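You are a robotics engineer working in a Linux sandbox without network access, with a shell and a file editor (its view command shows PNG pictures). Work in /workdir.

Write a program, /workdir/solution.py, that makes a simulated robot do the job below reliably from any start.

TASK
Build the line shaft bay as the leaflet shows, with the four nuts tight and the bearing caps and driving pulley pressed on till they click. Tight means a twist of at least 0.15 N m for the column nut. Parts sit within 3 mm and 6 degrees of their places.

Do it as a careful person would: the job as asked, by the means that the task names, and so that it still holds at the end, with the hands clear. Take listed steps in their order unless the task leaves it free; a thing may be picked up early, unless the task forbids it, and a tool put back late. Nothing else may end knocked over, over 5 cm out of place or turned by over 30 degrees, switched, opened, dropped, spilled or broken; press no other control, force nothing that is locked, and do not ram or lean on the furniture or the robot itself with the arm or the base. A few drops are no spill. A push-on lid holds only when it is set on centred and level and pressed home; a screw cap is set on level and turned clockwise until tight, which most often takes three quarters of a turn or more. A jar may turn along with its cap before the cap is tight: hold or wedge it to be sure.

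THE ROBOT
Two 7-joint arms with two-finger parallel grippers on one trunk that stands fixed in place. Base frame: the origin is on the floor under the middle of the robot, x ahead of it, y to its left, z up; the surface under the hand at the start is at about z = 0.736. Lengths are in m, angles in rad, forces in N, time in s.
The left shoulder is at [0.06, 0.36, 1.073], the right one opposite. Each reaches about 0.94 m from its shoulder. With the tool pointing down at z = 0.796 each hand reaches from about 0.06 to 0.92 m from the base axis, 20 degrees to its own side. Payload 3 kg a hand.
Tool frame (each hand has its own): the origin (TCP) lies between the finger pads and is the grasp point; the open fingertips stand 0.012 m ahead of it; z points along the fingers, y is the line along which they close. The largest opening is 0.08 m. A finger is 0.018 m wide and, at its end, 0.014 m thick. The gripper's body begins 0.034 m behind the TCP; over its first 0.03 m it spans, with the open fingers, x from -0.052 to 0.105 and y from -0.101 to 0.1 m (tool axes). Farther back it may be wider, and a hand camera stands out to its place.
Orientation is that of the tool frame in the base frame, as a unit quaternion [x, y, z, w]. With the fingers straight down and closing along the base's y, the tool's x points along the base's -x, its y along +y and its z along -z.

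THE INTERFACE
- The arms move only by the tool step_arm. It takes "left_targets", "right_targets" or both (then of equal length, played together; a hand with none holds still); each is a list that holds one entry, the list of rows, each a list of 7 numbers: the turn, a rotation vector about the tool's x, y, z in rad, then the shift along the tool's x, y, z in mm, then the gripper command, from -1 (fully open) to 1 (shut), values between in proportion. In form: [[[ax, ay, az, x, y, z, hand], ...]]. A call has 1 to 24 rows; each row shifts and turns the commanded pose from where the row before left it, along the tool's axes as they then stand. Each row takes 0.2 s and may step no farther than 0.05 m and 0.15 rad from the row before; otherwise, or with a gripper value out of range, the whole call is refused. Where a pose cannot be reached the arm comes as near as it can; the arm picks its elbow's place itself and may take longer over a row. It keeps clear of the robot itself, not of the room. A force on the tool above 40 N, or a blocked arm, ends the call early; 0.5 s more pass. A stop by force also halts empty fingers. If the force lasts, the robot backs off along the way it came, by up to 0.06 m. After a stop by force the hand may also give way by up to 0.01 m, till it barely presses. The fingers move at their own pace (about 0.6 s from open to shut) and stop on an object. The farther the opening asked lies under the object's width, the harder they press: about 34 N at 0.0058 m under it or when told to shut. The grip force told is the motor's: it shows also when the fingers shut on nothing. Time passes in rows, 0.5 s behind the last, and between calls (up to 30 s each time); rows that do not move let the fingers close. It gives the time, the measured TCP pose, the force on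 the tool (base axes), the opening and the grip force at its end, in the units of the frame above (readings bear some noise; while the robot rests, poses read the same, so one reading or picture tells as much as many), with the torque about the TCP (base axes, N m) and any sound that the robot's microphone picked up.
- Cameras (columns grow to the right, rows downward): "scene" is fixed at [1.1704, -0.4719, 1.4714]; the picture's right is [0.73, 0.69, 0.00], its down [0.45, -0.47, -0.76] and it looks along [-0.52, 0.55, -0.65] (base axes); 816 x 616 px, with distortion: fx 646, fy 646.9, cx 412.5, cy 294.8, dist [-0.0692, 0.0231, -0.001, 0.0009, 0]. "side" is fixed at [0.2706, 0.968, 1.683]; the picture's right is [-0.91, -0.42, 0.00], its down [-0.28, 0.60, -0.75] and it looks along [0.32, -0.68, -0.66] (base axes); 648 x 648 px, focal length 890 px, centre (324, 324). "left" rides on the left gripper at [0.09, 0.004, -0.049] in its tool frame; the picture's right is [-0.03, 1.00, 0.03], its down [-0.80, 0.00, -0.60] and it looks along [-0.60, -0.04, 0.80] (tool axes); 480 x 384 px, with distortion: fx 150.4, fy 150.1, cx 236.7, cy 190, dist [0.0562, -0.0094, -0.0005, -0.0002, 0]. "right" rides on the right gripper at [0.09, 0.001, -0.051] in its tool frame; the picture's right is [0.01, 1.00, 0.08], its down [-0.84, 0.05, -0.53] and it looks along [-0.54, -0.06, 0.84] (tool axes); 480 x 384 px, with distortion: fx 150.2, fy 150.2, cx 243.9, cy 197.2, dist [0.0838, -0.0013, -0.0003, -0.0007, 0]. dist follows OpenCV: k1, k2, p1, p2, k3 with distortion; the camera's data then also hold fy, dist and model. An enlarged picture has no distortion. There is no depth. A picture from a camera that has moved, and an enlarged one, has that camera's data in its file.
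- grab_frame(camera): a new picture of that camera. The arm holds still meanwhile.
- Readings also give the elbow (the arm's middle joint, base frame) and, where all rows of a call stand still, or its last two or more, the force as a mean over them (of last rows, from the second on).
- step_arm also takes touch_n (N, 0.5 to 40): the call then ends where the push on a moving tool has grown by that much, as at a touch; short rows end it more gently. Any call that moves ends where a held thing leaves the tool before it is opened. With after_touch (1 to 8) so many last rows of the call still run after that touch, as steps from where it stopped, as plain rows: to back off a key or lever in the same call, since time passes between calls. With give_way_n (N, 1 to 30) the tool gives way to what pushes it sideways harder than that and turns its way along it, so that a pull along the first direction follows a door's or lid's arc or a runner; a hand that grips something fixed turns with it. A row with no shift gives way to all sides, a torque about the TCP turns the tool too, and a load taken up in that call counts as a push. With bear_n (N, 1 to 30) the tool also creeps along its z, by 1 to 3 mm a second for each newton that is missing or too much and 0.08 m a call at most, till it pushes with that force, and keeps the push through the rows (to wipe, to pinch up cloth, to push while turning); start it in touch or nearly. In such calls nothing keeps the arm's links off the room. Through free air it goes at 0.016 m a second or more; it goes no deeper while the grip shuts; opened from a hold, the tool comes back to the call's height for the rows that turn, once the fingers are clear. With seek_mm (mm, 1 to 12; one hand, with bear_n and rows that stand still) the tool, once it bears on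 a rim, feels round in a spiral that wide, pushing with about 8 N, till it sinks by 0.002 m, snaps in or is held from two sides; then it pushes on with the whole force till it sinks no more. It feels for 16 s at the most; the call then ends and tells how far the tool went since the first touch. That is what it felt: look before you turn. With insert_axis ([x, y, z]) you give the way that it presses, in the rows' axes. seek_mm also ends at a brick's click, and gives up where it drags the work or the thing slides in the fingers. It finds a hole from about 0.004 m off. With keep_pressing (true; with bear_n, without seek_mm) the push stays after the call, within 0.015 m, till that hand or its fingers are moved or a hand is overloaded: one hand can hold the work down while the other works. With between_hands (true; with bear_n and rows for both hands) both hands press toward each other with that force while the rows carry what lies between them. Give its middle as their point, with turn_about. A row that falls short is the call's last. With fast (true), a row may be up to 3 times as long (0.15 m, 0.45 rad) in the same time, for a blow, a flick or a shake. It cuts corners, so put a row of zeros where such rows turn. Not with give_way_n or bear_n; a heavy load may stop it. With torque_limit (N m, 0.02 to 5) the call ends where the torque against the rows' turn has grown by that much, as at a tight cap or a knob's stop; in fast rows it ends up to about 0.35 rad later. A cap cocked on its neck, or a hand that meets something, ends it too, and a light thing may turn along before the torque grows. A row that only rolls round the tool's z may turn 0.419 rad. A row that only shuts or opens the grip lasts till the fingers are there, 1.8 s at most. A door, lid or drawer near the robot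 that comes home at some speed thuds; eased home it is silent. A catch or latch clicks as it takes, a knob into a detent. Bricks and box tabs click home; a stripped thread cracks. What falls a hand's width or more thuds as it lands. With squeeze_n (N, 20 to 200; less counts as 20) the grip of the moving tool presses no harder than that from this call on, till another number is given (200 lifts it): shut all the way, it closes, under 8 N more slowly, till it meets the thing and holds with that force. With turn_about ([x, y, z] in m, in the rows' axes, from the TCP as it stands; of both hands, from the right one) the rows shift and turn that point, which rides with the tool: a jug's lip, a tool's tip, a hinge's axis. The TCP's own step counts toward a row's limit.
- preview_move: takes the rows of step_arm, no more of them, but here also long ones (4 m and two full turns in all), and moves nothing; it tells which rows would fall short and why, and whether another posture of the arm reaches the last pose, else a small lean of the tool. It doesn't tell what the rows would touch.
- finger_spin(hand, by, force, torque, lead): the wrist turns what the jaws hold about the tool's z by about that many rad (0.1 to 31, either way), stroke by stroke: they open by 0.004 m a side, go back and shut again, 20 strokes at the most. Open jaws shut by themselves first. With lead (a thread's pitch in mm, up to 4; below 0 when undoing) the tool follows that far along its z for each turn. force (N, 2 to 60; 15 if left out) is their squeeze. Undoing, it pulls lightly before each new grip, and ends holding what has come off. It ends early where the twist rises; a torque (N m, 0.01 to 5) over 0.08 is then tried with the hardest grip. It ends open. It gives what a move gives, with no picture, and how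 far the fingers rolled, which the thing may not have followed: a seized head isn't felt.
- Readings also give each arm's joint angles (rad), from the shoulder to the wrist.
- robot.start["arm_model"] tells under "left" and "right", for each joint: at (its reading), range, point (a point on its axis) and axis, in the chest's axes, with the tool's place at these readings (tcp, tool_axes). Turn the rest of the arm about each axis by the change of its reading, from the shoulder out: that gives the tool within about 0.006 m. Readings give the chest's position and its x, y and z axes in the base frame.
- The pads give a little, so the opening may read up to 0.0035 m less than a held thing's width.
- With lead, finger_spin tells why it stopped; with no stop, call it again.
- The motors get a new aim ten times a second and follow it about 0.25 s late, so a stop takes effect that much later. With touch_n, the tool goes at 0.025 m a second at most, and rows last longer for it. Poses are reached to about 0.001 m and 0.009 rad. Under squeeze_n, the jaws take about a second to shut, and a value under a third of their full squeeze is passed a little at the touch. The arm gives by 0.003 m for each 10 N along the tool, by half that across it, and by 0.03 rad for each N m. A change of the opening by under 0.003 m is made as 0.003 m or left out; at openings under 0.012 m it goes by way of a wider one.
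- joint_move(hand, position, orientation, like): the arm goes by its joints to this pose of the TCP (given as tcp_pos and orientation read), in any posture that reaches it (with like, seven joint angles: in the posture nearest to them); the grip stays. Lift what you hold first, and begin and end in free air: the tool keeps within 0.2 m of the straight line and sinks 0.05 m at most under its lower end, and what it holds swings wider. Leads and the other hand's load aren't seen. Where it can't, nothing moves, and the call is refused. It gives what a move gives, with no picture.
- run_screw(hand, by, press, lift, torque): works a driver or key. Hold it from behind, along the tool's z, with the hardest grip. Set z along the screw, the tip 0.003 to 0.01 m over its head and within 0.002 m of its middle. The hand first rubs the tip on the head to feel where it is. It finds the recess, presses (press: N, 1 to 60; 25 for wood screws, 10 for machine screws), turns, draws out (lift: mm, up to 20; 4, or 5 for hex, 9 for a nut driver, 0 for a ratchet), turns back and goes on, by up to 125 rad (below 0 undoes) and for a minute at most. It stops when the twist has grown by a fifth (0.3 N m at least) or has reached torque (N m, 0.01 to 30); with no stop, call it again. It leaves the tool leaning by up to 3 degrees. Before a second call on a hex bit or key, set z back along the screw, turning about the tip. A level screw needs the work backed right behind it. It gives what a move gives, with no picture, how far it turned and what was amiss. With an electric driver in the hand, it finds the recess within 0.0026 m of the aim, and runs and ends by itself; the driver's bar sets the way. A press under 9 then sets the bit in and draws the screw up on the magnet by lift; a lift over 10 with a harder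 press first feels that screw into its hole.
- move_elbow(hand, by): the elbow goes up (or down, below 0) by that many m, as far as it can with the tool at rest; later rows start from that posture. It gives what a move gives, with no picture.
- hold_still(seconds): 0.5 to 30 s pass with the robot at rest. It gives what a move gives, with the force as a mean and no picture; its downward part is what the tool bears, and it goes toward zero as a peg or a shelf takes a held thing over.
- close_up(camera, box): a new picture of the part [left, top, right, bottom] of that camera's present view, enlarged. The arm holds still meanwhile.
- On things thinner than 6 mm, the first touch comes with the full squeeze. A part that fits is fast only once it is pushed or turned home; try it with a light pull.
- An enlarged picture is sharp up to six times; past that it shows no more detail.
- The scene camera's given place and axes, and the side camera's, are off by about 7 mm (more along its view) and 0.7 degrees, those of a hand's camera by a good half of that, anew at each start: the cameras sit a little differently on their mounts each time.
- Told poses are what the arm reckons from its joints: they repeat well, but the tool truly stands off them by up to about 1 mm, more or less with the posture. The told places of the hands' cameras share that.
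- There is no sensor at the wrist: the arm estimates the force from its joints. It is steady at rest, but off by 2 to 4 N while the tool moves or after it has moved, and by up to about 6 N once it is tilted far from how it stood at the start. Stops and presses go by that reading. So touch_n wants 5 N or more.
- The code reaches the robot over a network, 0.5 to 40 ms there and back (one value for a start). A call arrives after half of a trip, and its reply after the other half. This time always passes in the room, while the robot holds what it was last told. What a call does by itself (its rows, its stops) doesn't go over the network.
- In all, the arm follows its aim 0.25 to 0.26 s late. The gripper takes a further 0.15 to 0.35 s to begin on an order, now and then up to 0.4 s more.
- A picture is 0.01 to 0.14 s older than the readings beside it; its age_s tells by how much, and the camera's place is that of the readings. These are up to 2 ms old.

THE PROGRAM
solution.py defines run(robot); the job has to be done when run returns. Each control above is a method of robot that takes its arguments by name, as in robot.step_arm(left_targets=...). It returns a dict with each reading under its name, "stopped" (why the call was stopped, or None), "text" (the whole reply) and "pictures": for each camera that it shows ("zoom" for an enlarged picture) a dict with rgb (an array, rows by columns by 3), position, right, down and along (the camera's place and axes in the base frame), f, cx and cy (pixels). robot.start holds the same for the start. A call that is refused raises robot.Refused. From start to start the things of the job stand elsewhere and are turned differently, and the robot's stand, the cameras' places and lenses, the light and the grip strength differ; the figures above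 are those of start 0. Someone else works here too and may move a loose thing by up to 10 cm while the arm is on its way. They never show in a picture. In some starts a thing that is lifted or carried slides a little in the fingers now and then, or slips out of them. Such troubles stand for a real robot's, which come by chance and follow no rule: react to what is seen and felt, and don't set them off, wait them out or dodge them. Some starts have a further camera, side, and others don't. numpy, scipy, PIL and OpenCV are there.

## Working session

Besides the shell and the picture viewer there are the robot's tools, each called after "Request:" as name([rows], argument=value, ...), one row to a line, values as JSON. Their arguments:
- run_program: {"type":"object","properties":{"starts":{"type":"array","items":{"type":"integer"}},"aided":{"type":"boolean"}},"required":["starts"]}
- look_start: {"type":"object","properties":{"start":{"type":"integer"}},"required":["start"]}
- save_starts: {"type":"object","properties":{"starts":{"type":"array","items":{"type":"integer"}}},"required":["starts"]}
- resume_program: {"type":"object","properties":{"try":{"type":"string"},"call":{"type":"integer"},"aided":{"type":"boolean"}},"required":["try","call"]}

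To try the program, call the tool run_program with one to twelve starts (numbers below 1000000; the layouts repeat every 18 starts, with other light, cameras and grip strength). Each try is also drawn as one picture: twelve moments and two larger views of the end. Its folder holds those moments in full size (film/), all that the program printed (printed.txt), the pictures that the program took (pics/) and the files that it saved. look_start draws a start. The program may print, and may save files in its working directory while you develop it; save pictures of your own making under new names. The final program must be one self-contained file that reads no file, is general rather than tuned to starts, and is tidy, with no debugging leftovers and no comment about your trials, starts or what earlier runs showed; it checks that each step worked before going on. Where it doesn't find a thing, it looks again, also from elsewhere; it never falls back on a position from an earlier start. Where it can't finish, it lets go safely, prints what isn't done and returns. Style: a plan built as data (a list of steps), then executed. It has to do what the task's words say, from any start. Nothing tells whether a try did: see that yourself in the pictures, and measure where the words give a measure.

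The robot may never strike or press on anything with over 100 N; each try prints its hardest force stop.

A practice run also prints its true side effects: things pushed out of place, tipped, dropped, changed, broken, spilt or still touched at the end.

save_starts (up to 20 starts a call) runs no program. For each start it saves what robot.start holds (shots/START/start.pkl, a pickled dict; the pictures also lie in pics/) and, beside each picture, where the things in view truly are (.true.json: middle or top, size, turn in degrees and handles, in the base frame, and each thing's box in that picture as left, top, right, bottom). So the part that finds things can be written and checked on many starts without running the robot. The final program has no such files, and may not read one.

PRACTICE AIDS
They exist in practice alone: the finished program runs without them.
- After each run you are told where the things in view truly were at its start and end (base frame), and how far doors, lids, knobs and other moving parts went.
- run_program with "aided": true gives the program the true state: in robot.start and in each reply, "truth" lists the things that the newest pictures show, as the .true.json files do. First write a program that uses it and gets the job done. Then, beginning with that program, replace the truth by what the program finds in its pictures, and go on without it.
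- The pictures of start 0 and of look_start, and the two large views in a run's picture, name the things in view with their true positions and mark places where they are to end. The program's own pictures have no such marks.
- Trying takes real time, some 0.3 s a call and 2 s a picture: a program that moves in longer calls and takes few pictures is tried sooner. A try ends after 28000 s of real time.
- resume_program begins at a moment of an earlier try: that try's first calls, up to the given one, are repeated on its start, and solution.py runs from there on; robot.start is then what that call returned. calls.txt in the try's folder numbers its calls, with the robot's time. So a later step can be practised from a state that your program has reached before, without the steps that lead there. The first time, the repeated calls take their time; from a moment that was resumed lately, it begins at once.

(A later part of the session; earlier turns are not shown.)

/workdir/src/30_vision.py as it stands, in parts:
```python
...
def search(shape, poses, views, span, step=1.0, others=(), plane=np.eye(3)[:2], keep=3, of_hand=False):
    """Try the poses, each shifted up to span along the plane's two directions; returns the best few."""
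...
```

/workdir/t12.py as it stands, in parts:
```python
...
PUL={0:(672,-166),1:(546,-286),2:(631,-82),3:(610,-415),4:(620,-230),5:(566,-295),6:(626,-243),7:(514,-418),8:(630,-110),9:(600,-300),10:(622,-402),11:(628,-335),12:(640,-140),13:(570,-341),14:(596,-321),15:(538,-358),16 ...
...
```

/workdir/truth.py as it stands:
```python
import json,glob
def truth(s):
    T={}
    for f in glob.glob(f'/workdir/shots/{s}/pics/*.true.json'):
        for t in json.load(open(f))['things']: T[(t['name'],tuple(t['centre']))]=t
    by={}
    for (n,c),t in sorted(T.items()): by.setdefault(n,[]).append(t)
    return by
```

```bash
cd /workdir && cat > t30.py <<'E'
import re,glob,sys,numpy as np
from truth import truth
from t12 import PUL
NM={'bay column':'col','bay girder':'gir','column nut':'nut','shaft bearing':'bea','line shaft':'sha','bearing cap':'cap'}
F=[];W=[];G={}
for d in sorted(sum((glob.glob(f'runs/{r}_*') for r in sys.argv[1:]),[])):
    s=int(d.split('start')[1].split('_')[0]);T=truth(s%18)
    P=[(NM[n],np.array(t['centre'][:2])*1000) for n in NM for t in T[n]]+[('pul',np.array(PUL[s%18]))]
    n=0;st=0
    for l in open(d+'/log.txt'):
        if l.startswith('== saved 1'): break
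        if l[0]=='#': n=l.split()[0]
        if '  ID' not in l: continue
        xy=np.array(re.search(r'\[(.*?)\]',l).group(1).split(),float);ms=[(float(m),k) for k,m in re.findall(r'(\w{3})-?\d:(\d\.\d+)',l)]
        m,k=max(ms);dd,kk=min((np.linalg.norm(p-xy),q) for q,p in P);dk=min(np.linalg.norm(p-xy) for q,p in P if q==k)
        if dk>35: F.append((m,k,d[5:],n,xy,kk,round(dd),'ADDED' in l))
        else: G.setdefault(k,[]).append(m)
F.sort(key=lambda f:-f[0])
for f in F[:25]: print(*f)
for k in G: print(k,len(G[k]),np.percentile(G[k],[5,25,50,75,95]).round(2),np.mean(np.array(G[k])>.55).round(2))
E
python3 t30.py 032 034 035; grep -h "saved 1 " runs/03[245]_*/log.txt | awk '{printf "%s ",$5}'
```

```text
0.73 cap 034_start40 #91 [ 644. -237.] pul 25 False
0.71 pul 035_start44 #94 [ 689. -195.] pul 103 True
0.68 pul 032_start11 #94 [ 589. -363.] pul 48 True
0.68 pul 035_start47 #90 [ 587. -364.] pul 50 True
0.66 pul 034_start40 #91 [ 658. -241.] pul 40 True
0.63 pul 035_start58 #92 [ 658. -241.] pul 40 True
0.55 cap 035_start47 #90 [ 575. -354.] pul 56 False
0.54 bea 032_start17 #93 [ 593. -363.] pul 13 False
0.54 cap 034_start53 #99 [ 707. -448.] sha 25 False
0.54 gir 035_start45 #103 [538. 481.] gir 252 False
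0.53 bea 034_start53 #99 [ 590. -356.] pul 21 False
0.52 cap 032_start17 #93 [ 708. -444.] sha 22 False
0.51 gir 035_start41 #72 [477. 433.] gir 359 False
0.51 cap 035_start45 #89 [ 714. -410.] sha 21 False
0.51 gir 035_start57 #72 [552. 169.] cap 86 False
0.5 gir 032_start11 #73 [452. 438.] cap 342 False
0.49 gir 032_start11 #106 [548. 475.] gir 321 False
0.49 bea 034_start37 #71 [791. 319.] gir 13 False
0.49 gir 034_start48 #102 [340. 637.] gir 241 False
0.48 cap 034_start38 #72 [ 643. -109.] pul 30 False
0.48 bea 034_start48 #72 [ 640. -119.] pul 21 False
0.48 gir 035_start55 #73 [464. 427.] gir 332 False
0.48 bea 035_start56 #71 [627. -94.] pul 13 False
0.47 bea 035_start44 #94 [ 668. -193.] pul 91 False
0.46 bea 032_start34 #87 [ 565. -334.] pul 4 False
col 127 [1. 1. 1. 1. 1.] 1.0
gir 72 [0. 1. 1. 1. 1.] 0.89
bea 66 [1. 1. 1. 1. 1.] 0.98
nut 136 [1. 1. 1. 1. 1.] 0.96
cap 64 [1. 1. 1. 1. 1.] 1.0
pul 28 [1. 1. 1. 1. 1.] 0.96
sha 34 [1. 1. 1. 1. 1.] 1.0
129 118 148 130 124 116 146 121 113 207 123 115 145 133 239 155 142 143 112 127 141 110 139 128 143 143 116 277 111 129 159 
```

```bash
cd /workdir && for a in "035_start45 103" "035_start41 72" "035_start57 72" "032_start11 73" "034_start40 91" "035_start47 90" "034_start53 99"; do set -- $a; echo $1; awk -v n="#$2" '$1==n{f=1;next} /^#/{f=0} f' runs/$1/log.txt | grep -B3 -E "ID.*(gir0:0.5[0-4]|cap0:0.73|cap0:0.5[45])" | cut -c1-100; done
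```

```text
035_start45
   fit47 @106 identify<identify<scan GIRDER met 0.65 len 414 x [-0.3  -0.43 -0.3   0.    0.   -1.98]
   ID [770. 384.] gir0:0.65 ADDED
   fit48 @107 identify<identify<scan GIRDER met 0.54 len 396 x [-0.73 -0.5   0.02  0.    0.    3.73]
   ID [538. 481.] gir0:0.54 
035_start41
   ID [764. 183.] gir0:0.30 
   fit15 @75 identify<identify<scan GIRDER met 0.51 len 360 x [ 0.03 -0.19 -0.01  0.    0.   -1.39]
   fit16 @75 identify<identify<scan GIRDER met 0.51 len 360 x [ 0.04 -0.21 -0.01  0.    0.    1.81]
   ID [477. 433.] gir0:0.51 
--
   ID [720.  11.] nut0:0.22 bea0:0.40 cap0:0.82 ADDED
   fit28 @85 identify<identify<scan CAP met 0.73 len 226 x [ 0.11 -0.65 -0.    0.    0.   -4.47]
   fit29 @85 identify<identify<scan CAP met 0.73 len 226 x [ 0.11 -0.65  0.    0.    0.    4.42]
   ID [635.  87.] nut0:0.20 bea0:0.37 cap0:0.73 ADDED
035_start57
   fit25 @77 identify<identify<scan GIRDER met 0.70 len 396 x [ 1.03  0.41 -0.17  0.    0.    2.01]
   ID [761. 369.] gir0:0.70 ADDED
   fit26 @78 identify<identify<scan GIRDER met 0.51 len 396 x [-0.2   0.76 -0.    0.    0.    4.17]
   ID [552. 169.] gir0:0.51 
032_start11
   ID [823. 186.] gir0:0.68 ADDED
   fit24 @78 identify<identify<scan GIRDER met 0.50 len 351 x [ 0.27 -0.56 -0.03  0.    0.    1.21]
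   fit25 @78 identify<identify<scan GIRDER met 0.50 len 351 x [ 0.27 -0.55 -0.03  0.    0.   -2.  ]
   ID [452. 438.] gir0:0.50 
034_start40
   fit37 @95 identify<identify<scan SHAFT met 0.73 len 436 x [-0.78  0.18 -0.1   0.    0.    1.47]
   ID [ 759. -291.] sha0:0.73 ADDED
   fit38 @96 identify<identify<scan CAP met 0.73 len 58 x [ 0.9  -0.14  0.01  0.    0.    1.04]
   ID [ 644. -237.] nut0:0.39 bea0:0.37 cap0:0.73 
035_start47
   fit40 @94 identify<identify<scan SHAFT met 0.78 len 456 x [-0.3  -0.42  0.06  0.    0.   -1.75]
   ID [ 714. -445.] sha0:0.78 ADDED
   fit41 @95 identify<identify<scan CAP met 0.55 len 124 x [-0.46 -0.14  0.03  0.    0.    1.49]
   ID [ 575. -354.] nut0:0.36 bea0:0.41 cap0:0.55 
034_start53
   fit44 @109 identify<identify<scan NUT met 0.46 len 10 x [-0.65 -0.85  0.01  0.    0.    0.  ]
   fit45 @109 identify<identify<scan CAP met 0.54 len 44 x [-0.5   0.05 -0.01  0.    0.   -6.85]
   fit46 @109 identify<identify<scan CAP met 0.54 len 44 x [-0.66  0.08 -0.01  0.    0.    0.75]
   ID [ 707. -448.] nut0:0.18 bea0:0.34 cap0:0.54 
```

```bash
cd /workdir && cat src/70_skills.py src/80_plan.py
```

```text
# ---------------------------------------------------------------- handling the parts

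THREAD = 2250.0  # a little over the turn that takes a nut down its stud
TIGHT = 0.17     # a little over the twist, in N m, that it has to bear


class Builder(Surveyor):
    """Takes parts, puts them in their seats and makes them fast."""

    # seeing closely

    def sight(self, arm, part, views, span):
        """Add a picture of a loose part to the views and correct its pose; a part that has gone is forgotten."""
        views.append(arm.look(part.surround(span + 4)))
        pose, met = best_fit(part.shape, part.turnings(12 if len(views) == 1 else 0, 1.5), views, span,
                             part.doubt(2, 1, 3), self.hiders(part))
        if met < LIKELY:
            self.forget(part)
            raise Trouble(f"the {part.kind.name} is not where it was")
        part.pose, part.met = pose, 1.0

    def forget(self, part):
        self.bench.parts.remove(part)
        self.last_seen = part.pose

    def sight_held(self, arm):
        """Measure how the held part sits in the fingers."""
        part = arm.held
        arm.settle()
        part.pose = arm.pose @ arm.grasp
        views = [arm.look(part.surround(8))]
        if np.ptp(part.shape.corners, axis=0).max() > 80:
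            views += [arm.look(apply(part.pose @ shift(*joint), slab(50, 50, -22, 22))) for joint in part.kind.joints]
        pose, met = fit(part.shape, part.pose, views, (0.7, 0.3, 0.5, 0.3, 0.7, 0.4), reaches=(2,) + FINE, axes=arm.pose)
        if met < 0.65:
            pitches = [arm.pose @ turn(y=pitch) @ arm.grasp for pitch in np.arange(-30, 31, 1.5)]
            for find in search(part.shape, pitches, views, 12, plane=arm.pose[:3, [0, 2]].T):
                slid = fit(part.shape, find, views, (2, 0.3, 2, 0.5, 3, 0.8), reaches=(2,) + FINE, axes=arm.pose)
                if slid[1] > met + 0.08:
                    pose, met = slid
        if met > 0.25:
            arm.grasp = inverse(arm.pose) @ pose

    def sight_floor(self, arm):
        """Follow the floor if it has shifted a little."""
        bench = self.bench
        view, hiders = arm.look(apply(bench.floor, slab(270, 196, 10, 30))), self.hiders(Thing(DECK, bench.floor))
        floor, met = fit(DECK, bench.floor, [view], (3, 3, 0, 0, 0, 1.5), hiders, WIDE)
        if met > SURE and np.abs(apply(floor, FLOOR.corners) - apply(bench.floor, FLOOR.corners)).max() > 2.5:
            bench.place_floor(floor)

    def sight_seat(self, arm, kind, seat, views):
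        """Add pictures of the places where a part is to sit; returns the floor's pose as they tell it."""
        floor, joints, seat = self.bench.floor, apply(seat, kind.joints), shift(*seat[:3, 3])
        views += [arm.look(apply(floor, joint + slab(52, 52, -18, 18))) for joint in joints]
        supports = [thing for thing in self.bench.things()
                    if thing.seat is not None and thing.shape in kind.on and room_round(thing.shape, thing.seat, joints) < 25]

        def placer(camera, thing, own):
            return lambda x: (camera, floor @ seat @ nudge(x) @ inverse(seat) @ thing.seat @ nudge(x[own:]))

        sights = [Sight(view, thing.shape, placer(view.pose, thing, 6 * number), self.hiders(thing))
                  for view in views for number, thing in enumerate(supports, 1)]
        play = (0.6, 0.6, 0, 0, 0, 3) if len(supports) > 1 else (0,) * 6
        x, met, _ = max((adjust(sights, (2, 2, 1, 0, 0, 1) + play * len(supports), (3, 2) + FINE, first)
                         for first in RESTARTS), key=lambda found: found[1])
        if met < 0.3:
            self.floor_moved = True
            raise Trouble(f"the seat of the {kind.name} is not to be seen")
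        floor = floor @ seat @ nudge(x) @ inverse(seat)
        if kind.shape is NUT:
            column = shift(*seat[:2, 3], DECK_Z)
            return fit(STUD, floor @ column, views, (1, 1, 0.5, 0, 0, 0))[0] @ inverse(column)
        return floor

    def inspect(self, arm, part, floor):
        """Check that a part which was let go sits in its seat; if not, it counts as loose again."""
        pose, stand, joints = floor @ part.seat, arm.pose, part.kind.joints
        for aside in (0, 30, -30):
            if aside:
                self.go(arm, shift(z=25) @ stand @ shift(y=aside))
            views = [arm.look(apply(pose @ shift(*joint), slab(52, 52, -10, 30))) for joint in joints]
            found, met = fit(part.shape, pose, views, (0.5, 0.5, 3, 1, 1, 1), self.hiders(part), (4, 3, 2) + FINE)
            proud = (apply(found, joints) - apply(pose, joints))[:, 2].max()
            if met > LIKELY and proud < 3:
                return
        if met < LIKELY:
            self.forget(part)
            raise Trouble(f"the {part.kind.name} is not in its seat")
        part.pose, part.seat = found, None
        raise Trouble(f"the {part.kind.name} stands {proud:.1f} mm proud of its seat")

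    def locate(self, part, views):
        """The pose of a seated part as the views show it."""
        poses = [part.pose @ shift(*first) for first in (*RESTARTS, *np.outer((-6, -4, 4), part.kind.axis))]
        pose, met = max((fit(part.shape, pose, views, (2, 2, 2, 0, 0, 0), self.hiders(part), (3, 2) + FINE) for pose in poses),
                        key=lambda found: found[1])
        if met < 0.3:
            self.floor_moved = True
            raise Trouble(f"the {part.kind.name} is not to be seen in its seat")
        return pose

    # taking and setting down

    def reach(self, way):
        """Bring the open fingers round a part, by two looks at it."""
        arm, part, grip, views = way.arm, way.part, way.grip, []
        part.pose = way.start
        swing = self.bench.askance(arm, shift(z=45) @ lifted(part.pose @ grip.pose, 35), part.middle)
        self.travel(arm, swing[0])
        arm.move(opening=way.opening)
        self.sight(arm, part, views, 9)
        arm.glide(*swing, arm.drawn_in(lifted(part.pose @ grip.pose, 35)))
        self.sight(arm, part, views, 3)
        arm.arrive(part.pose @ grip.pose)

    def take(self, way, out=UP):
        self.reach(way)
        self.grasp(way, out)

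    def grasp(self, way, out=UP):
        """Shut the fingers on a part and draw it out of its place."""
        arm, part, grip = way.arm, way.part, way.grip
        arm.move(opening=SHUT)
        arm.width, arm.span = grip.width, grip.span
        if not arm.grips_part:
            self.forget(part)
            raise Trouble(f"the fingers missed the {part.kind.name}")
        arm.held, arm.grasp, arm.errand = part, inverse(arm.pose) @ part.pose, (part.pose, way.goal)
        arm.grasp[1, 3] = inverse(grip.pose)[1, 3]
        arm.glide(shift(*25 * out) @ arm.pose, step=10)
        self.sight_held(arm)

    def release(self, arm, pose, seat=None):
        part, arm.held = arm.held, None
        part.pose, part.seat = pose, seat
        arm.move(opening=arm.span + 7)
        arm.glide(arm.drawn_in(lifted(arm.pose, 45)), step=15)
        return part

    def lower(self, arm, spot):
        """Carry the held part to a spot, till it touches what is under it."""
        self.travel(arm, shift(z=25) @ spot @ inverse(arm.grasp))
        self.sight_held(arm)
        rest = spot @ inverse(arm.grasp)
        arm.glide(shift(z=15) @ rest, shift(z=5) @ rest, step=10)
        arm.expect(rest, 10)
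        arm.move(shift(z=-2) @ rest, step=2, touch_n=6)

    def set_down(self, arm, spot):
        self.lower(arm, spot)
        self.release(arm, spot)

    def relay(self, way):
        """Move a part to another place on the table; one that is dragged or had fallen over is then looked for anew."""
        arm, part = way.arm, way.part
        if way.dragged:
            self.reach(way)
            arm.glide(way.goal @ inverse(way.start) @ arm.pose, step=8, opening=SHUT)
            arm.glide(arm.drawn_in(lifted(arm.pose, 45)), step=15, opening=way.opening)
        else:
            self.take(way)
            self.set_down(arm, way.goal)
        part.pose, part.lie = way.goal, part.stand
        if way.dragged or part.fallen:
            self.forget(part)
            self.find_parts()

    def fetch(self, kind, seat, arms):
        """Get a part into a hand that reaches the seat with it; returns the arm and the seat as the part will lie."""
        for _ in range(8):
            way, direct = self.bench.choose(kind, seat, arms)
            if direct:
                self.take(way)
                self.rig.sounds.clear()
                return way.arm, inverse(self.bench.floor) @ way.goal
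            self.relay(way)
        raise Trouble(f"no hand can bring a {kind.name} to its place")

    # the steps of the plan

    def make_room(self):
        """Move the parts aside that lie too close to where the frames will stand."""
        for way in itertools.islice(iter(self.bench.precaution, None), len(self.bench.parts)):
            self.relay(way)

    def line_up(self, arm, kind, seat):
        """Bring the held part just over its seat; returns the floor's pose as this hand sees it there."""
        views, goal = [], self.bench.floor @ seat
        swing = self.bench.askance(arm, shift(z=kind.depth + 50) @ goal @ inverse(arm.grasp) @ shift(y=20), goal[:3, 3])
        self.travel(arm, swing[0])
        self.sight_floor(arm)
        floor = self.sight_seat(arm, kind, seat, views)
        arm.glide(*swing, arm.drawn_in(shift(z=kind.depth + 10) @ floor @ seat @ inverse(arm.grasp)), step=20)
        self.sight_held(arm)
        floor = self.sight_seat(arm, kind, seat, views)
        arm.arrive(shift(z=kind.depth + 2) @ floor @ seat @ inverse(arm.grasp))
        return floor

    def place(self, kind, seat):
        """Lower a part into its seat and push it home; returns the part."""
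        arm, seat = self.fetch(kind, seat, self.arms)
        for pushes in ([{}], [{}, {"seek_mm": 2}], [{}, {"seek_mm": 3}]):
            floor = self.line_up(arm, kind, seat)
            home = floor @ seat @ inverse(arm.grasp)
            arm.move(shift(z=-0.5) @ home, step=3, touch_n=7)
            for options in pushes:
                arm.bear_down(kind.push, **options)
                if arm.pose[2, 3] < home[2, 3] + 2:
                    part = self.release(arm, self.bench.floor @ seat, seat)
                    if not self.rig.clicked:
                        self.inspect(arm, part, floor)
                    return part
            arm.glide(arm.drawn_in(shift(z=kind.depth + 5) @ home), step=5)
        raise Trouble(f"the {kind.name} does not go into its seat")

    def screw_on(self, kind, seat):
        """Set a nut on its stud and turn it, stroke by stroke, till it bears the twist that is asked for."""
        nut, opening = self.bench.seated(kind, seat) or self.place(kind, shift(z=6) @ seat), 33
        axis = shift(*(self.bench.floor @ seat)[:3, 3])
        arm, stroke = self.bench.stroke(nut, axis, opening)
        aside = stroke[:min(len(stroke) // 2, 12) + 1:3]
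        self.travel(arm, shift(z=50) @ axis @ aside[-1])
        arm.move(opening=opening)
        view = arm.look(nut.surround(8))
        arm.glide(*(arm.drawn_in(shift(z=25) @ axis @ pose) for pose in aside[::-1]))
        axis[:2, 3] = self.locate(nut, [view, arm.look(nut.surround(8))])[:2, 3]
        arm.arrive(axis @ stroke[0])
        stroke, arm.width = [axis @ pose for pose in stroke], 24
        swing, poses = NOTCH * (len(stroke) - 1), stroke[:-1:3] + stroke[-1:]
        for turned_by in np.arange(swing, THREAD + 900, swing):
            arm.glide(*(shift(z=-0.8) @ pose for pose in poses), opening=SHUT)
            if not arm.grips_part:
                self.forget(nut)
                raise Trouble("the nut is not on its stud")
            arm.glide(*poses[::-1], opening=opening)
            if turned_by > THREAD and self.try_twist(arm, stroke[:5], opening) > TIGHT:
                arm.glide(arm.drawn_in(shift(z=30) @ arm.pose), step=15)
                nut.pose, nut.seat = self.bench.floor @ seat, seat
                if self.locate(nut, [arm.look(nut.surround(8))])[2, 3] < nut.pose[2, 3] + 3:
                    return
                break
        raise Trouble("the nut is not tight on the girder")

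    @staticmethod
    def try_twist(arm, poses, opening):
        """The twist that a nut bears without turning, from a short try at each of the poses."""
        twists = []
        for pose, onward in zip(poses, poses[1:]):
            arm.glide(pose)
            arm.glide(*(blend(pose, onward, share) for share in np.arange(0, 0.5, 0.07)), opening=SHUT)
            loaded = arm.twist
            arm.move(opening=opening)
            twists.append(loaded - arm.twist)
        arm.glide(*poses[-2::-1])
        return np.mean(sorted(twists)[-2:])

    def snap_on(self, kind, seat):
        """Set a cap on its bearing and push it down with the shut fingertips till it clicks."""
        cap = self.bench.seated(kind, seat) or self.place(kind, shift(z=1) @ seat)
        top = shift(*apply(cap.pose, (0, 0, cap.shape.high[2])))
        poses = [top @ hand_pose((0, 0, 0), yaw, lean) @ shift(z=-12) for yaw in AROUND for lean in (0, 10, 20)]
        arm, pose = self.bench.best_pose(poses, SHUT, self.arms, cap)
        self.travel(arm, shift(z=30) @ pose)
        pose = self.locate(cap, [arm.look(cap.surround(8))]) @ inverse(cap.pose) @ pose
        arm.move(opening=SHUT)
        arm.arrive(shift(z=3) @ pose)
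        for force in (20, 28, 36):
            arm.bear_down(force)
            if self.rig.clicked:
                break
        arm.glide(arm.drawn_in(shift(z=30) @ pose), step=15)
        if not self.rig.clicked:
            raise Trouble("the cap did not click")

    def sight_end(self, arm, part, end, pose):
        """Look at a part at an end of the shaft, from above and from beside a pose in the end's frame.

        The end's x points along the shaft. Returns its pose as this hand sees it.
        """
        floor, region = self.bench.floor, apply(self.bench.floor @ end, slab(60, 60, -22, 22))
        self.travel(arm, floor @ shift(z=80) @ end @ shift(-25) @ pose)
        view = arm.look(region)
        arm.glide(arm.drawn_in(floor @ shift(0, -70, 35) @ end @ shift(-30) @ pose), step=20)
        return self.locate(part, [view, arm.look(region)]) @ inverse(part.pose) @ floor @ end

    def touch_end(self, arm, part, end, opening, leans):
        """Put the side of the fingertips against a part at an end of the shaft, and keep them there."""
        place = self.bench.floor @ end
        poses = [place @ turn(x=roll) @ hand_pose((0, 0, 0), 0, lean) @ shift(9, 0, -9) for roll in ROLLS for lean in leans]
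        pose = inverse(place) @ self.bench.best_pose(poses, opening, [arm], part)[1]
        place = self.sight_end(arm, part, end, pose)
        arm.glide(place @ shift(-25, 0, 20) @ pose, place @ shift(-8) @ pose, step=15, opening=opening)
        arm.arrive(place @ shift(-0.5) @ pose)
        arm.busy = True

    def back_shaft(self):
        """Hold the left hand behind the shaft's left end, if it is not there yet."""
        if not self.arms[0].busy:
            self.touch_end(self.arms[0], self.bench.shaft, SHAFT_SEAT @ shift(SHAFT.low[0]), SHUT, (0, 15, 30))

    def squeeze(self, force):
        """Press both hands towards each other along the shaft, up to a force or a click, and ease off again."""
        axis = self.bench.floor[:3, 0]
        for _ in range(30):
            if self.rig.clicked or self.rig.pinch(axis) > force:
                break
            self.rig.close_in(0.8 * axis)
        for _ in range(2):
            self.rig.close_in(-0.45 * max(0, self.rig.pinch(axis)) * axis)

    def slide_on(self, arm, seat):
        """Slide the held pulley onto the shaft's end; returns the pulley."""
        end, axis = level(*seat[:3, 3], 180), self.bench.floor[:3, 0]
        floor = self.sight_end(arm, self.bench.shaft, end, inverse(end) @ seat @ inverse(arm.grasp)) @ inverse(end)
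        arm.busy = True
        self.back_shaft()
        self.sight_held(arm)
        home = floor @ seat @ inverse(arm.grasp)
        arm.glide(shift(*axis * 26) @ home, step=15)
        arm.arrive(shift(*axis * 21) @ home)
        arm.move(shift(*-axis) @ home, step=3, touch_n=7)
        self.squeeze(12)
        if (arm.pose - home)[:3, 3] @ axis > 8:
            arm.glide(shift(*axis * 26) @ home, step=5)
            raise Trouble("the pulley does not go onto the shaft")
        return self.release(arm, self.bench.floor @ seat, seat)

    def push_home(self, arm, pulley):
        """Push the pulley's hub with the fingertips and draw both hands back; returns whether it has clicked."""
        if not self.rig.clicked:
            self.back_shaft()
            self.touch_end(arm, pulley, shift(11) @ level(*pulley.seat[:3, 3], 180), 12, (20, 30))
            self.squeeze(28)
        self.rig.close_in(-6 * self.bench.floor[:3, 0])
        for either in self.arms:
            either.busy = False
        return self.rig.clicked

    def turn_round(self, arm, pulley):
        """Draw the pulley off the shaft, stand it on the table and take it from the other side before it can roll."""
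        way, poses = self.bench.half_turn(pulley, arm)
        self.take(way, self.bench.floor[:3, 0])
        pulley.seat, pulley.lie, arm.errand = None, PULLEY_LIES[1], (way.goal, way.goal)
        self.lower(arm, way.goal)
        pulley.pose, arm.held = way.goal @ turn(z=180), None
        arm.move(None, None, None, opening=arm.span + 3)
        arm.glide(*poses, opening=OPEN)
        self.grasp(way)

    def press_on(self, kind, seat):
        """Put the pulley on and press it till it clicks. Its faces look alike, but it clicks only one way round."""
        arm, pulley = self.arms[1], self.bench.seated(kind, seat)
        if not pulley:
            pulley = self.slide_on(arm, shift(-25) @ self.fetch(kind, shift(25) @ seat, [arm])[1])
        if not self.push_home(arm, pulley):
            seat = pulley.seat
            self.turn_round(arm, pulley)
            if not self.push_home(arm, self.slide_on(arm, seat)):
                raise Trouble("the pulley did not click")

    # after a trouble

    def let_go(self):
        """Lift the hands off the work and put back what they hold."""
        for arm in self.arms:
            if arm.held and not arm.grips_part:
                part, arm.held = arm.held, None
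                part.pose = arm.pose @ arm.grasp
                if distance(part.pose, arm.errand[1]) < part.kind.depth + 3:
                    part.pose = arm.errand[1]
                else:
                    self.forget(part)
            if arm.pose[2, 3] < self.bench.table + 220:
                above = shift(z=40) @ arm.pose if arm.held else lifted(arm.pose, 40)
                arm.move(arm.drawn_in(above), step=10, opening=None if arm.held else arm.gap + 8)
            arm.busy = False
        for arm in self.arms:
            if arm.held:
                self.set_down(arm, arm.errand[0])

    def recover(self):
        """Get ready for another attempt: empty the hands and look for what is missing."""
        self.let_go()
        if self.floor_moved:
            self.find_floor(0)
        if self.bench.parts:
            self.find_parts()

    def withdraw(self):
        self.let_go()
        for arm in sorted(self.arms, key=lambda arm: -arm.pose[2, 3]):
            self.rest(arm)


# ---------------------------------------------------------------- the plan

FRAMES = {"left": -FRAME_X, "right": FRAME_X}
CORNERS = {f"{row} {side}": (x, y) for row, y in (("far", STUD_Y), ("near", -STUD_Y)) for side, x in FRAMES.items()}

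# Each step: its name, what is done, and to which kind of part at which seat in the floor's frame.
PLAN = [
    ("finding the parts", Builder.survey),
    ("making room", Builder.make_room),
    *[(f"{name} column", Builder.place, KINDS["column"], shift(x, y, DECK_Z)) for name, (x, y) in CORNERS.items()],
    *[(f"{name} girder", Builder.place, KINDS["girder"], shift(x, 0, CAPITAL_Z)) for name, x in FRAMES.items()],
    *[(f"{name} nut", Builder.screw_on, KINDS["nut"], shift(x, y, GIRDER_TOP_Z)) for name, (x, y) in CORNERS.items()],
    *[(f"{name} bearing", Builder.place, KINDS["bearing"], shift(x, 0, GIRDER_TOP_Z)) for name, x in FRAMES.items()],
    ("line shaft", Builder.place, KINDS["shaft"], SHAFT_SEAT),
    *[(f"{name} cap", Builder.snap_on, KINDS["cap"], shift(x, 0, CHEEK_Z)) for name, x in FRAMES.items()],
    ("driving pulley", Builder.press_on, KINDS["pulley"], SHAFT_SEAT @ shift(PULLEY_X)),
]
ATTEMPTS = 7


def attempt(name, action, recover):
    """Try an action till it works, a few times at the most; returns whether it did."""
    for number in range(ATTEMPTS):
        try:
            if number:
                recover()
            action()
            return True
        except Trouble as trouble:
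            print(f"{name}: {trouble}")
    return False


def execute(builder, plan):
    """Work through the plan as far as it goes; returns the names of the steps that are left."""
    for index, (name, action, *arguments) in enumerate(plan):
        if not attempt(name, lambda: action(builder, *arguments), builder.recover):
            return [step[0] for step in plan[index:]]
    return []


def run(robot):
    builder = Builder(robot)
    left = execute(builder, PLAN)
    attempt("clearing the hands", builder.withdraw, builder.let_go)
    print(f"Not done: {', '.join(left)}." if left else "The line shaft bay is built.")
```

```bash
cd /workdir && cat mo.py; python3 mo.py 4 035_start45:o48 035_start41:o15 035_start57:o26 032_start11:o24 034_start40:o38 035_start47:o41 034_start53:o45 035_start45:o47
```

```text
import cv2,numpy as np,sys
# mo.py cols run:r123 run:o45 ...  (r raw, o overlay; last 480 px of overlay)
cols=int(sys.argv[1]);ims=[];run=None
for a in sys.argv[2:]:
    if ':' in a: run,a=a.split(':')
    if a[0]=='r': im=cv2.imread(f'runs/{run}/raw/{a[1:]}.jpg');ims.append((255*(im/255)**.7).astype(np.uint8))
    else:
        im=cv2.imread(f'runs/{run}/ov/{int(a[1:]):03d}.jpg')
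        ims+=[im[:,k:k+480] for k in range(0,im.shape[1],480)] if a[0]=='O' else [im[:,-480:]]
ims=[cv2.resize(i,(480,384)) for i in ims]
ims+=[np.zeros_like(ims[0])]*(-len(ims)%cols)
cv2.imwrite('v/a.png',np.vstack([np.hstack(ims[i:i+cols]) for i in range(0,len(ims),cols)]))
```

View /workdir/v/a.png

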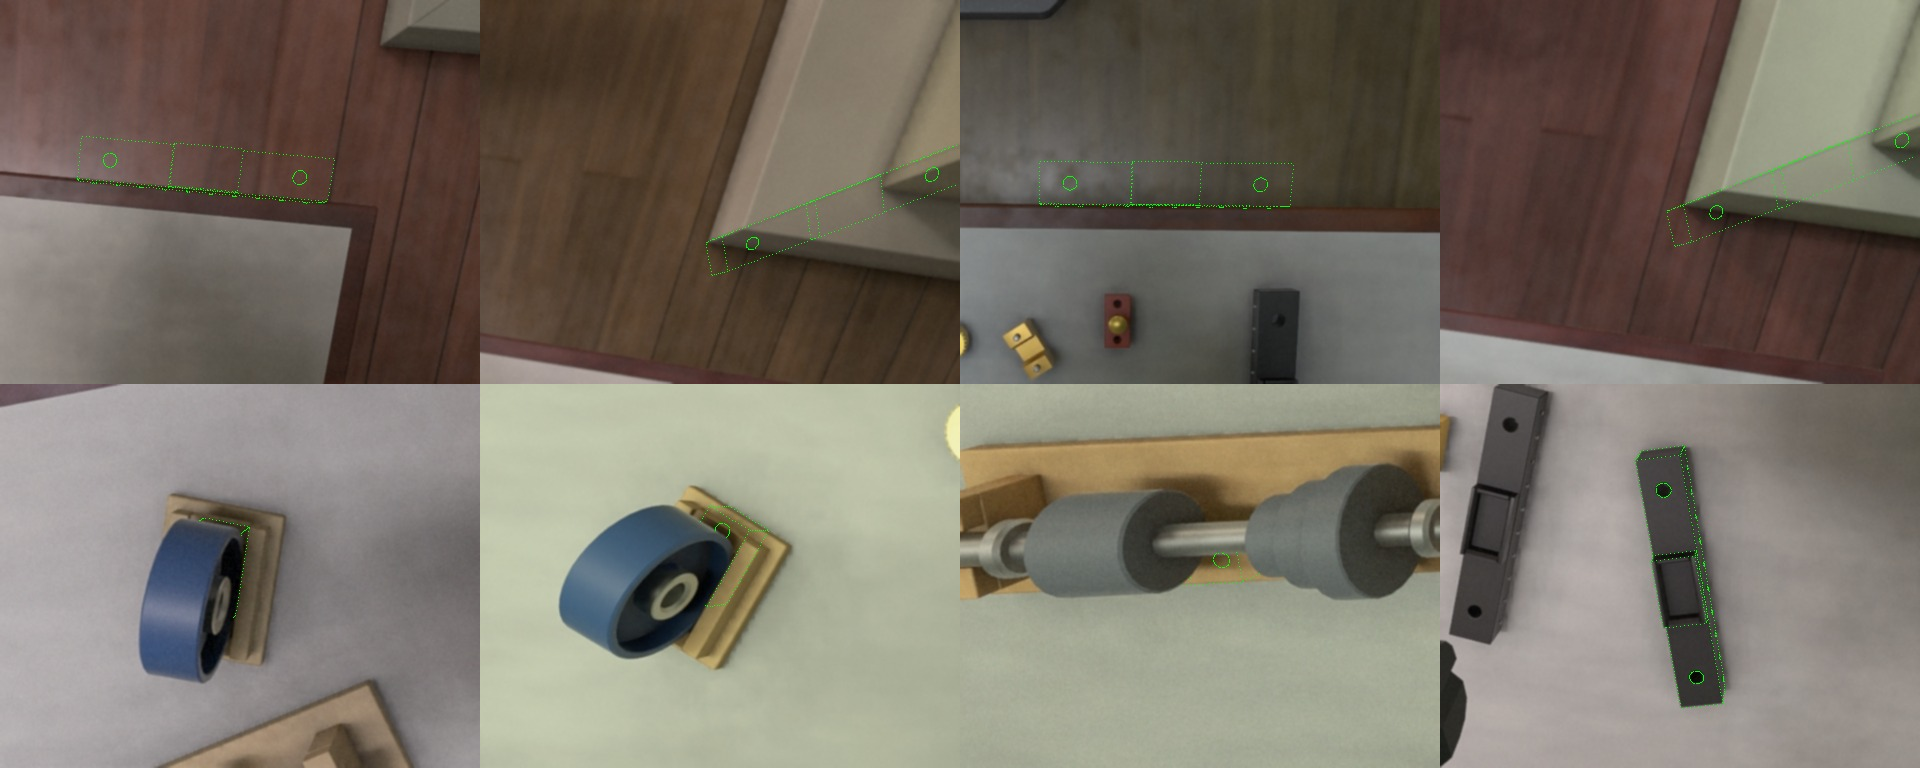

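```bash
cd /workdir && cat src/30_vision.py
```

```text
# ---------------------------------------------------------------- pictures and edge fitting

class View:
    """An enlarged picture of a hand camera, with where the hand stood for it."""

    def __init__(self, picture, arm):
        self.arm, self.tool, self.gap = arm, arm.pose, arm.gap
        self.held = [(arm.held.shape, arm.pose @ arm.grasp)] if arm.held else []
        self.told = camera_pose(picture)
        self.focal, self.centre = picture["f"], np.array([picture["cx"], picture["cy"]])
        self.rgb = cv2.GaussianBlur(picture["rgb"].astype(np.float32), (0, 0), 0.8)
        self.size = np.array(self.rgb.shape[1::-1])

    @property
    def pose(self):
        return self.told @ nudge(self.arm.camera_error)

    def project(self, points):
        """Pixels of points that are given in the camera's frame."""
        return points[..., :2] / np.maximum(points[..., 2:], 1) * self.focal + self.centre

    def pixels(self, points):
        return self.project(apply(inverse(self.pose), points))

    def inside(self, pixels, border=3):
        return ((pixels > border) & (pixels < self.size - 1 - border)).all(-1)

    def behind_hand(self, points, margin=0.3):
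        """For points in the base frame, whether the fingers or the hand's body hide them."""
        to_tool = inverse(self.tool)
        start, eye = apply(to_tool, points)[:, None], apply(to_tool, self.pose[:3, 3])
        boxes = gripper_boxes(self.gap)[:5]
        rate = eye - start + 1e-9
        a, b = (boxes[:, 0::2] - margin - start) / rate, (boxes[:, 1::2] + margin - start) / rate
        return (np.maximum(np.minimum(a, b).max(2), 0) < np.minimum(np.maximum(a, b).min(2), 1)).any(1)

    def channel(self, shape):
        """The picture in which a shape's edges show best."""
        if shape is not DECK:
            return self.rgb
        rgb = self.rgb / self.arm.white * self.arm.white.mean()
        return np.clip((rgb[..., :1] - rgb[..., 2:]) / (rgb.sum(2, keepdims=True) + 30) * 600, 30, 150).repeat(3, 2)

    def edges(self, shape, pose, others=(), of_hand=False):
        """The edge points of a shape (in its own frame) that show here, with pixels, normals and weights."""
        eye = self.pose[:3, 3]
        points, directions, weights = shape.edges(apply(inverse(pose), eye))
        world = apply(pose, points)
        keep = self.inside(self.pixels(world))
        if not of_hand:
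            keep &= ~self.behind_hand(world)
        for other, other_pose in [*others, *(held for held in self.held if held[0] is not shape)]:
            to_other = inverse(other_pose)
            keep[keep] = ~other.hides(apply(to_other, world[keep]), apply(to_other, eye))
        pixels = self.pixels(world[keep])
        along = self.pixels(apply(pose, points[keep] + 0.1 * directions[keep])) - pixels
        normals = along[:, ::-1] * (1, -1) / (np.linalg.norm(along, axis=1, keepdims=True) + 1e-9)
        return points[keep], pixels, normals, weights[keep]


def camera_pose(picture):
    axes = Rotation.from_matrix(np.array([picture["right"], picture["down"], picture["along"]]).T).as_matrix()
    return frame(axes, np.array(picture["position"]) * 1000)


def sample(image, pixels):
    pixels = pixels.astype(np.float32)
    return cv2.remap(image, pixels[..., 0], pixels[..., 1], cv2.INTER_LINEAR, borderMode=cv2.BORDER_REPLICATE)


def nearest_edges(image, pixels, normals, reach):
    """How far along each normal the likeliest edge lies, and how clear it is (0 to 1)."""
    steps = np.arange(-int(reach) - 2, int(reach) + 3)
    across = pixels[:, None] + normals[:, None] * steps[:, None]
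    along = normals[:, None, ::-1] * (1, -1)
    profile = sum(sample(image, across + along * k) for k in range(-2, 3)) / 5
    slope = np.linalg.norm(profile[:, 2:] - profile[:, :-2], axis=2) / 2
    inner = slope[:, 1:-1]
    peaks = (inner >= slope[:, :-2]) & (inner > slope[:, 2:]) & (inner > 1.2)
    best = (peaks * inner / (inner + 6) * np.exp(-(steps[2:-2] / reach) ** 2)).argmax(1)
    rows = np.arange(len(best))
    a, b, c = (slope[rows, best + k] for k in range(3))
    offsets = steps[2:-2][best] + np.clip((a - c) / (2 * np.minimum(a - 2 * b + c, -1e-6)), -0.5, 0.5)
    return offsets, peaks[rows, best] * b * b / (b * b + 9)


@dataclass
class Sight:
    """One shape in one view; place(x) gives the camera's pose and the shape's for the unknowns x."""
    view: View
    shape: Shape
    place: object
    others: list = ()
    of_hand: bool = False


def adjust(sights, spread, reaches, first=()):
    """Fit unknowns (zero, give or take spread) so that the model edges meet those of the pictures.

    Returns the unknowns, the share of the edges that were met, and the length of edge in view.
    """
    spread = np.asarray(spread, float)
    free = np.flatnonzero(spread)
    x, met, length = np.r_[first, np.zeros(len(spread) - len(first))], 0.0, 0.0
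    images = [sight.view.channel(sight.shape) for sight in sights]
    for reach in reaches:
        slopes, offsets, clearness, weights, tolerances = [], [], [], [], []
        for sight, image in zip(sights, images):
            view = sight.view
            camera, pose = sight.place(x)
            points, pixels, normals, weight = view.edges(sight.shape, view.pose @ inverse(camera) @ pose,
                                                         sight.others, sight.of_hand)
            if len(points) < 4:
                continue
            scale = view.focal / np.median(apply(inverse(camera) @ pose, points)[:, 2])
            offset, clear = nearest_edges(image, pixels, normals, np.clip(reach * scale, 2, 40))
            columns = []
            for k in free:
                camera, pose = sight.place(x + 0.01 * (np.arange(len(x)) == k))
                columns.append(((view.project(apply(inverse(camera) @ pose, points)) - pixels) * normals).sum(1) / 0.01)
            slopes.append(np.array(columns).T)
            offsets.append(offset)
            clearness.append(clear)
            weights.append(weight)
            tolerances.append(np.full((len(points), 2), (max(0.5, reach * scale / 4), max(1.0, 0.3 * scale))))
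        if not slopes:
            return x, 0.0, 0.0
        slope, offset, clear, weight, tolerance = map(np.concatenate, (slopes, offsets, clearness, weights, tolerances))
        prior, step = 1 / spread[free] ** 2, np.zeros(len(free))
        for _ in range(6):
            trust = 0.1 * weight * clear / tolerance[:, 0] ** 2 / (1 + ((offset - slope @ step) / tolerance[:, 0]) ** 2)
            step = np.linalg.solve((slope.T * trust) @ slope + np.diag(prior), (slope.T * trust) @ offset - prior * x[free])
        x[free] += step
        length = weight.sum()
        met = (weight * clear * (np.abs(offset - slope @ step) < tolerance[:, 1])).sum() / length
    return x, met, length


FINE = (1.5, 1.0, 0.7, 0.5, 0.5)
WIDE = (5, 4, 3, 2) + FINE
RESTARTS = np.vstack([np.zeros(3), 2 * np.eye(3), -2 * np.eye(3)])


def fit(shape, pose, views, spread, others=(), reaches=FINE, axes=None):
    """Refine a shape's pose by shifts and turns in the frame `axes`; returns it with the share of edges met."""
    axes = shift(*pose[:3, 3]) if axes is None else axes
    local = inverse(axes) @ pose

    def placer(camera):
        return lambda x: (camera, axes @ nudge(x) @ local)

    x, met, length = adjust([Sight(view, shape, placer(view.pose), others) for view in views], spread, reaches)
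    return axes @ nudge(x) @ local, met * min(1, length / 25)


def edge_maps(image, blur):
    """How clear an edge there is at each pixel, for each of eight directions."""
    image = cv2.GaussianBlur(image, (0, 0), max(0.5, 0.25 * blur))
    dx, dy = cv2.Sobel(image, -1, 1, 0, scale=1 / 8), cv2.Sobel(image, -1, 0, 1, scale=1 / 8)
    maps = []
    for angle in np.arange(8) * np.pi / 8:
        slope = np.linalg.norm(dx * np.cos(angle) + dy * np.sin(angle), axis=2)
        slope = np.maximum(slope - 0.7 * np.linalg.norm(dy * np.cos(angle) - dx * np.sin(angle), axis=2), 0)
        maps.append(cv2.GaussianBlur(slope / (slope + 4), (0, 0), max(0.5, 0.4 * blur)))
    return np.pad(np.array(maps), ((0, 0), (1, 1), (1, 1)))


def search(shape, poses, views, span, step=1.0, others=(), plane=np.eye(3)[:2], keep=3, of_hand=False):
    """Try the poses, each shifted up to span along the plane's two directions; returns the best few."""
    anchor = apply(poses[0], shape.middle)
    maps = [edge_maps(view.channel(shape), step * view.focal / np.linalg.norm(anchor - view.pose[:3, 3]))
            for view in views]
    ticks = np.arange(-span, span + step / 2, step)
    shifts = np.array(list(itertools.product(ticks, ticks))) @ plane
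    found = []
    for pose in poses:
        scores, total = np.zeros(len(shifts)), 1.0
        for view, clearness in zip(views, maps):
            points, _, normals, weights = view.edges(shape, pose, others, of_hand)
            thin = slice(None, None, 1 + len(points) // 160)
            bins = (np.arctan2(normals[thin, 1], normals[thin, 0]) * 8 / np.pi).round().astype(int) % 8
            to_camera = inverse(view.pose)
            pixels = view.project(apply(to_camera @ pose, points[thin]) + (shifts @ to_camera[:3, :3].T)[:, None])
            pixels = np.clip(pixels.round().astype(int) + 1, 0, view.size + 1)
            scores += clearness[bins, pixels[..., 1], pixels[..., 0]] @ weights[thin]
            total += weights[thin].sum()
        found.append((scores.max() / total, shift(*shifts[scores.argmax()]) @ pose))
    return [pose for _, pose in sorted(found, key=lambda entry: -entry[0])[:keep]]


def best_fit(shape, poses, views, span, spread, others=(), step=1.0, **options):
    """Search round the poses in the last view, refine the best finds in all views and return the best."""
    finds = search(shape, poses, views[-1:], span, step, others, **options)
    reaches = (2 * step, 1.5 * step) + FINE
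    return max((fit(shape, pose, views, spread, others, reaches) for pose in finds), key=lambda found: found[1])


def calibrate(arm, pad_views, floor_views=(), floor=np.eye(4), reaches=FINE):
    """Correct where the camera sits on the hand; returns the floor's pose and the share of edges met."""
    error = arm.camera_error.copy()

    def placer(view, place):
        return lambda x: (view.told @ nudge(error + x[:6]), place(view, x))

    sights = [Sight(view, pad_shape(view.gap), placer(view, lambda view, x: view.tool), of_hand=True)
              for view in pad_views]
    sights += [Sight(view, DECK, placer(view, lambda view, x: floor @ nudge(x[6:]))) for view in floor_views]
    x, met, _ = adjust(sights, (2, 2, 3, 0.5, 0.5, 0.5, 8, 8, 8, 0, 0, 2), reaches)
    arm.camera_error = error + x[:6]
    return floor @ nudge(x[6:]), met


def calibrate_on_pads(arm, views):
    """A first place for the camera, from two pictures of the open pads and two of the half-shut ones."""
    view, trials = views[0], []
    eye = view.pose[:3, 3]
    ray = (view.tool[:3, 3] - eye) / np.linalg.norm(view.tool[:3, 3] - eye)
    across = np.array([view.tool[:3, 1], np.cross(ray, view.tool[:3, 1])])
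    depths = [shift(*ray * depth) @ view.tool for depth in np.arange(-18, 19, 1.5)]
    for pose in search(pad_shape(view.gap), depths, views[:2], 12, 0.6, plane=across, of_hand=True):
        arm.camera_error = np.r_[view.told[:3, :3].T @ (view.tool - pose)[:3, 3], 0, 0, 0]
        trials.append((calibrate(arm, views)[1], arm.camera_error))
    met, arm.camera_error = max(trials, key=lambda trial: trial[0])
    return met
```

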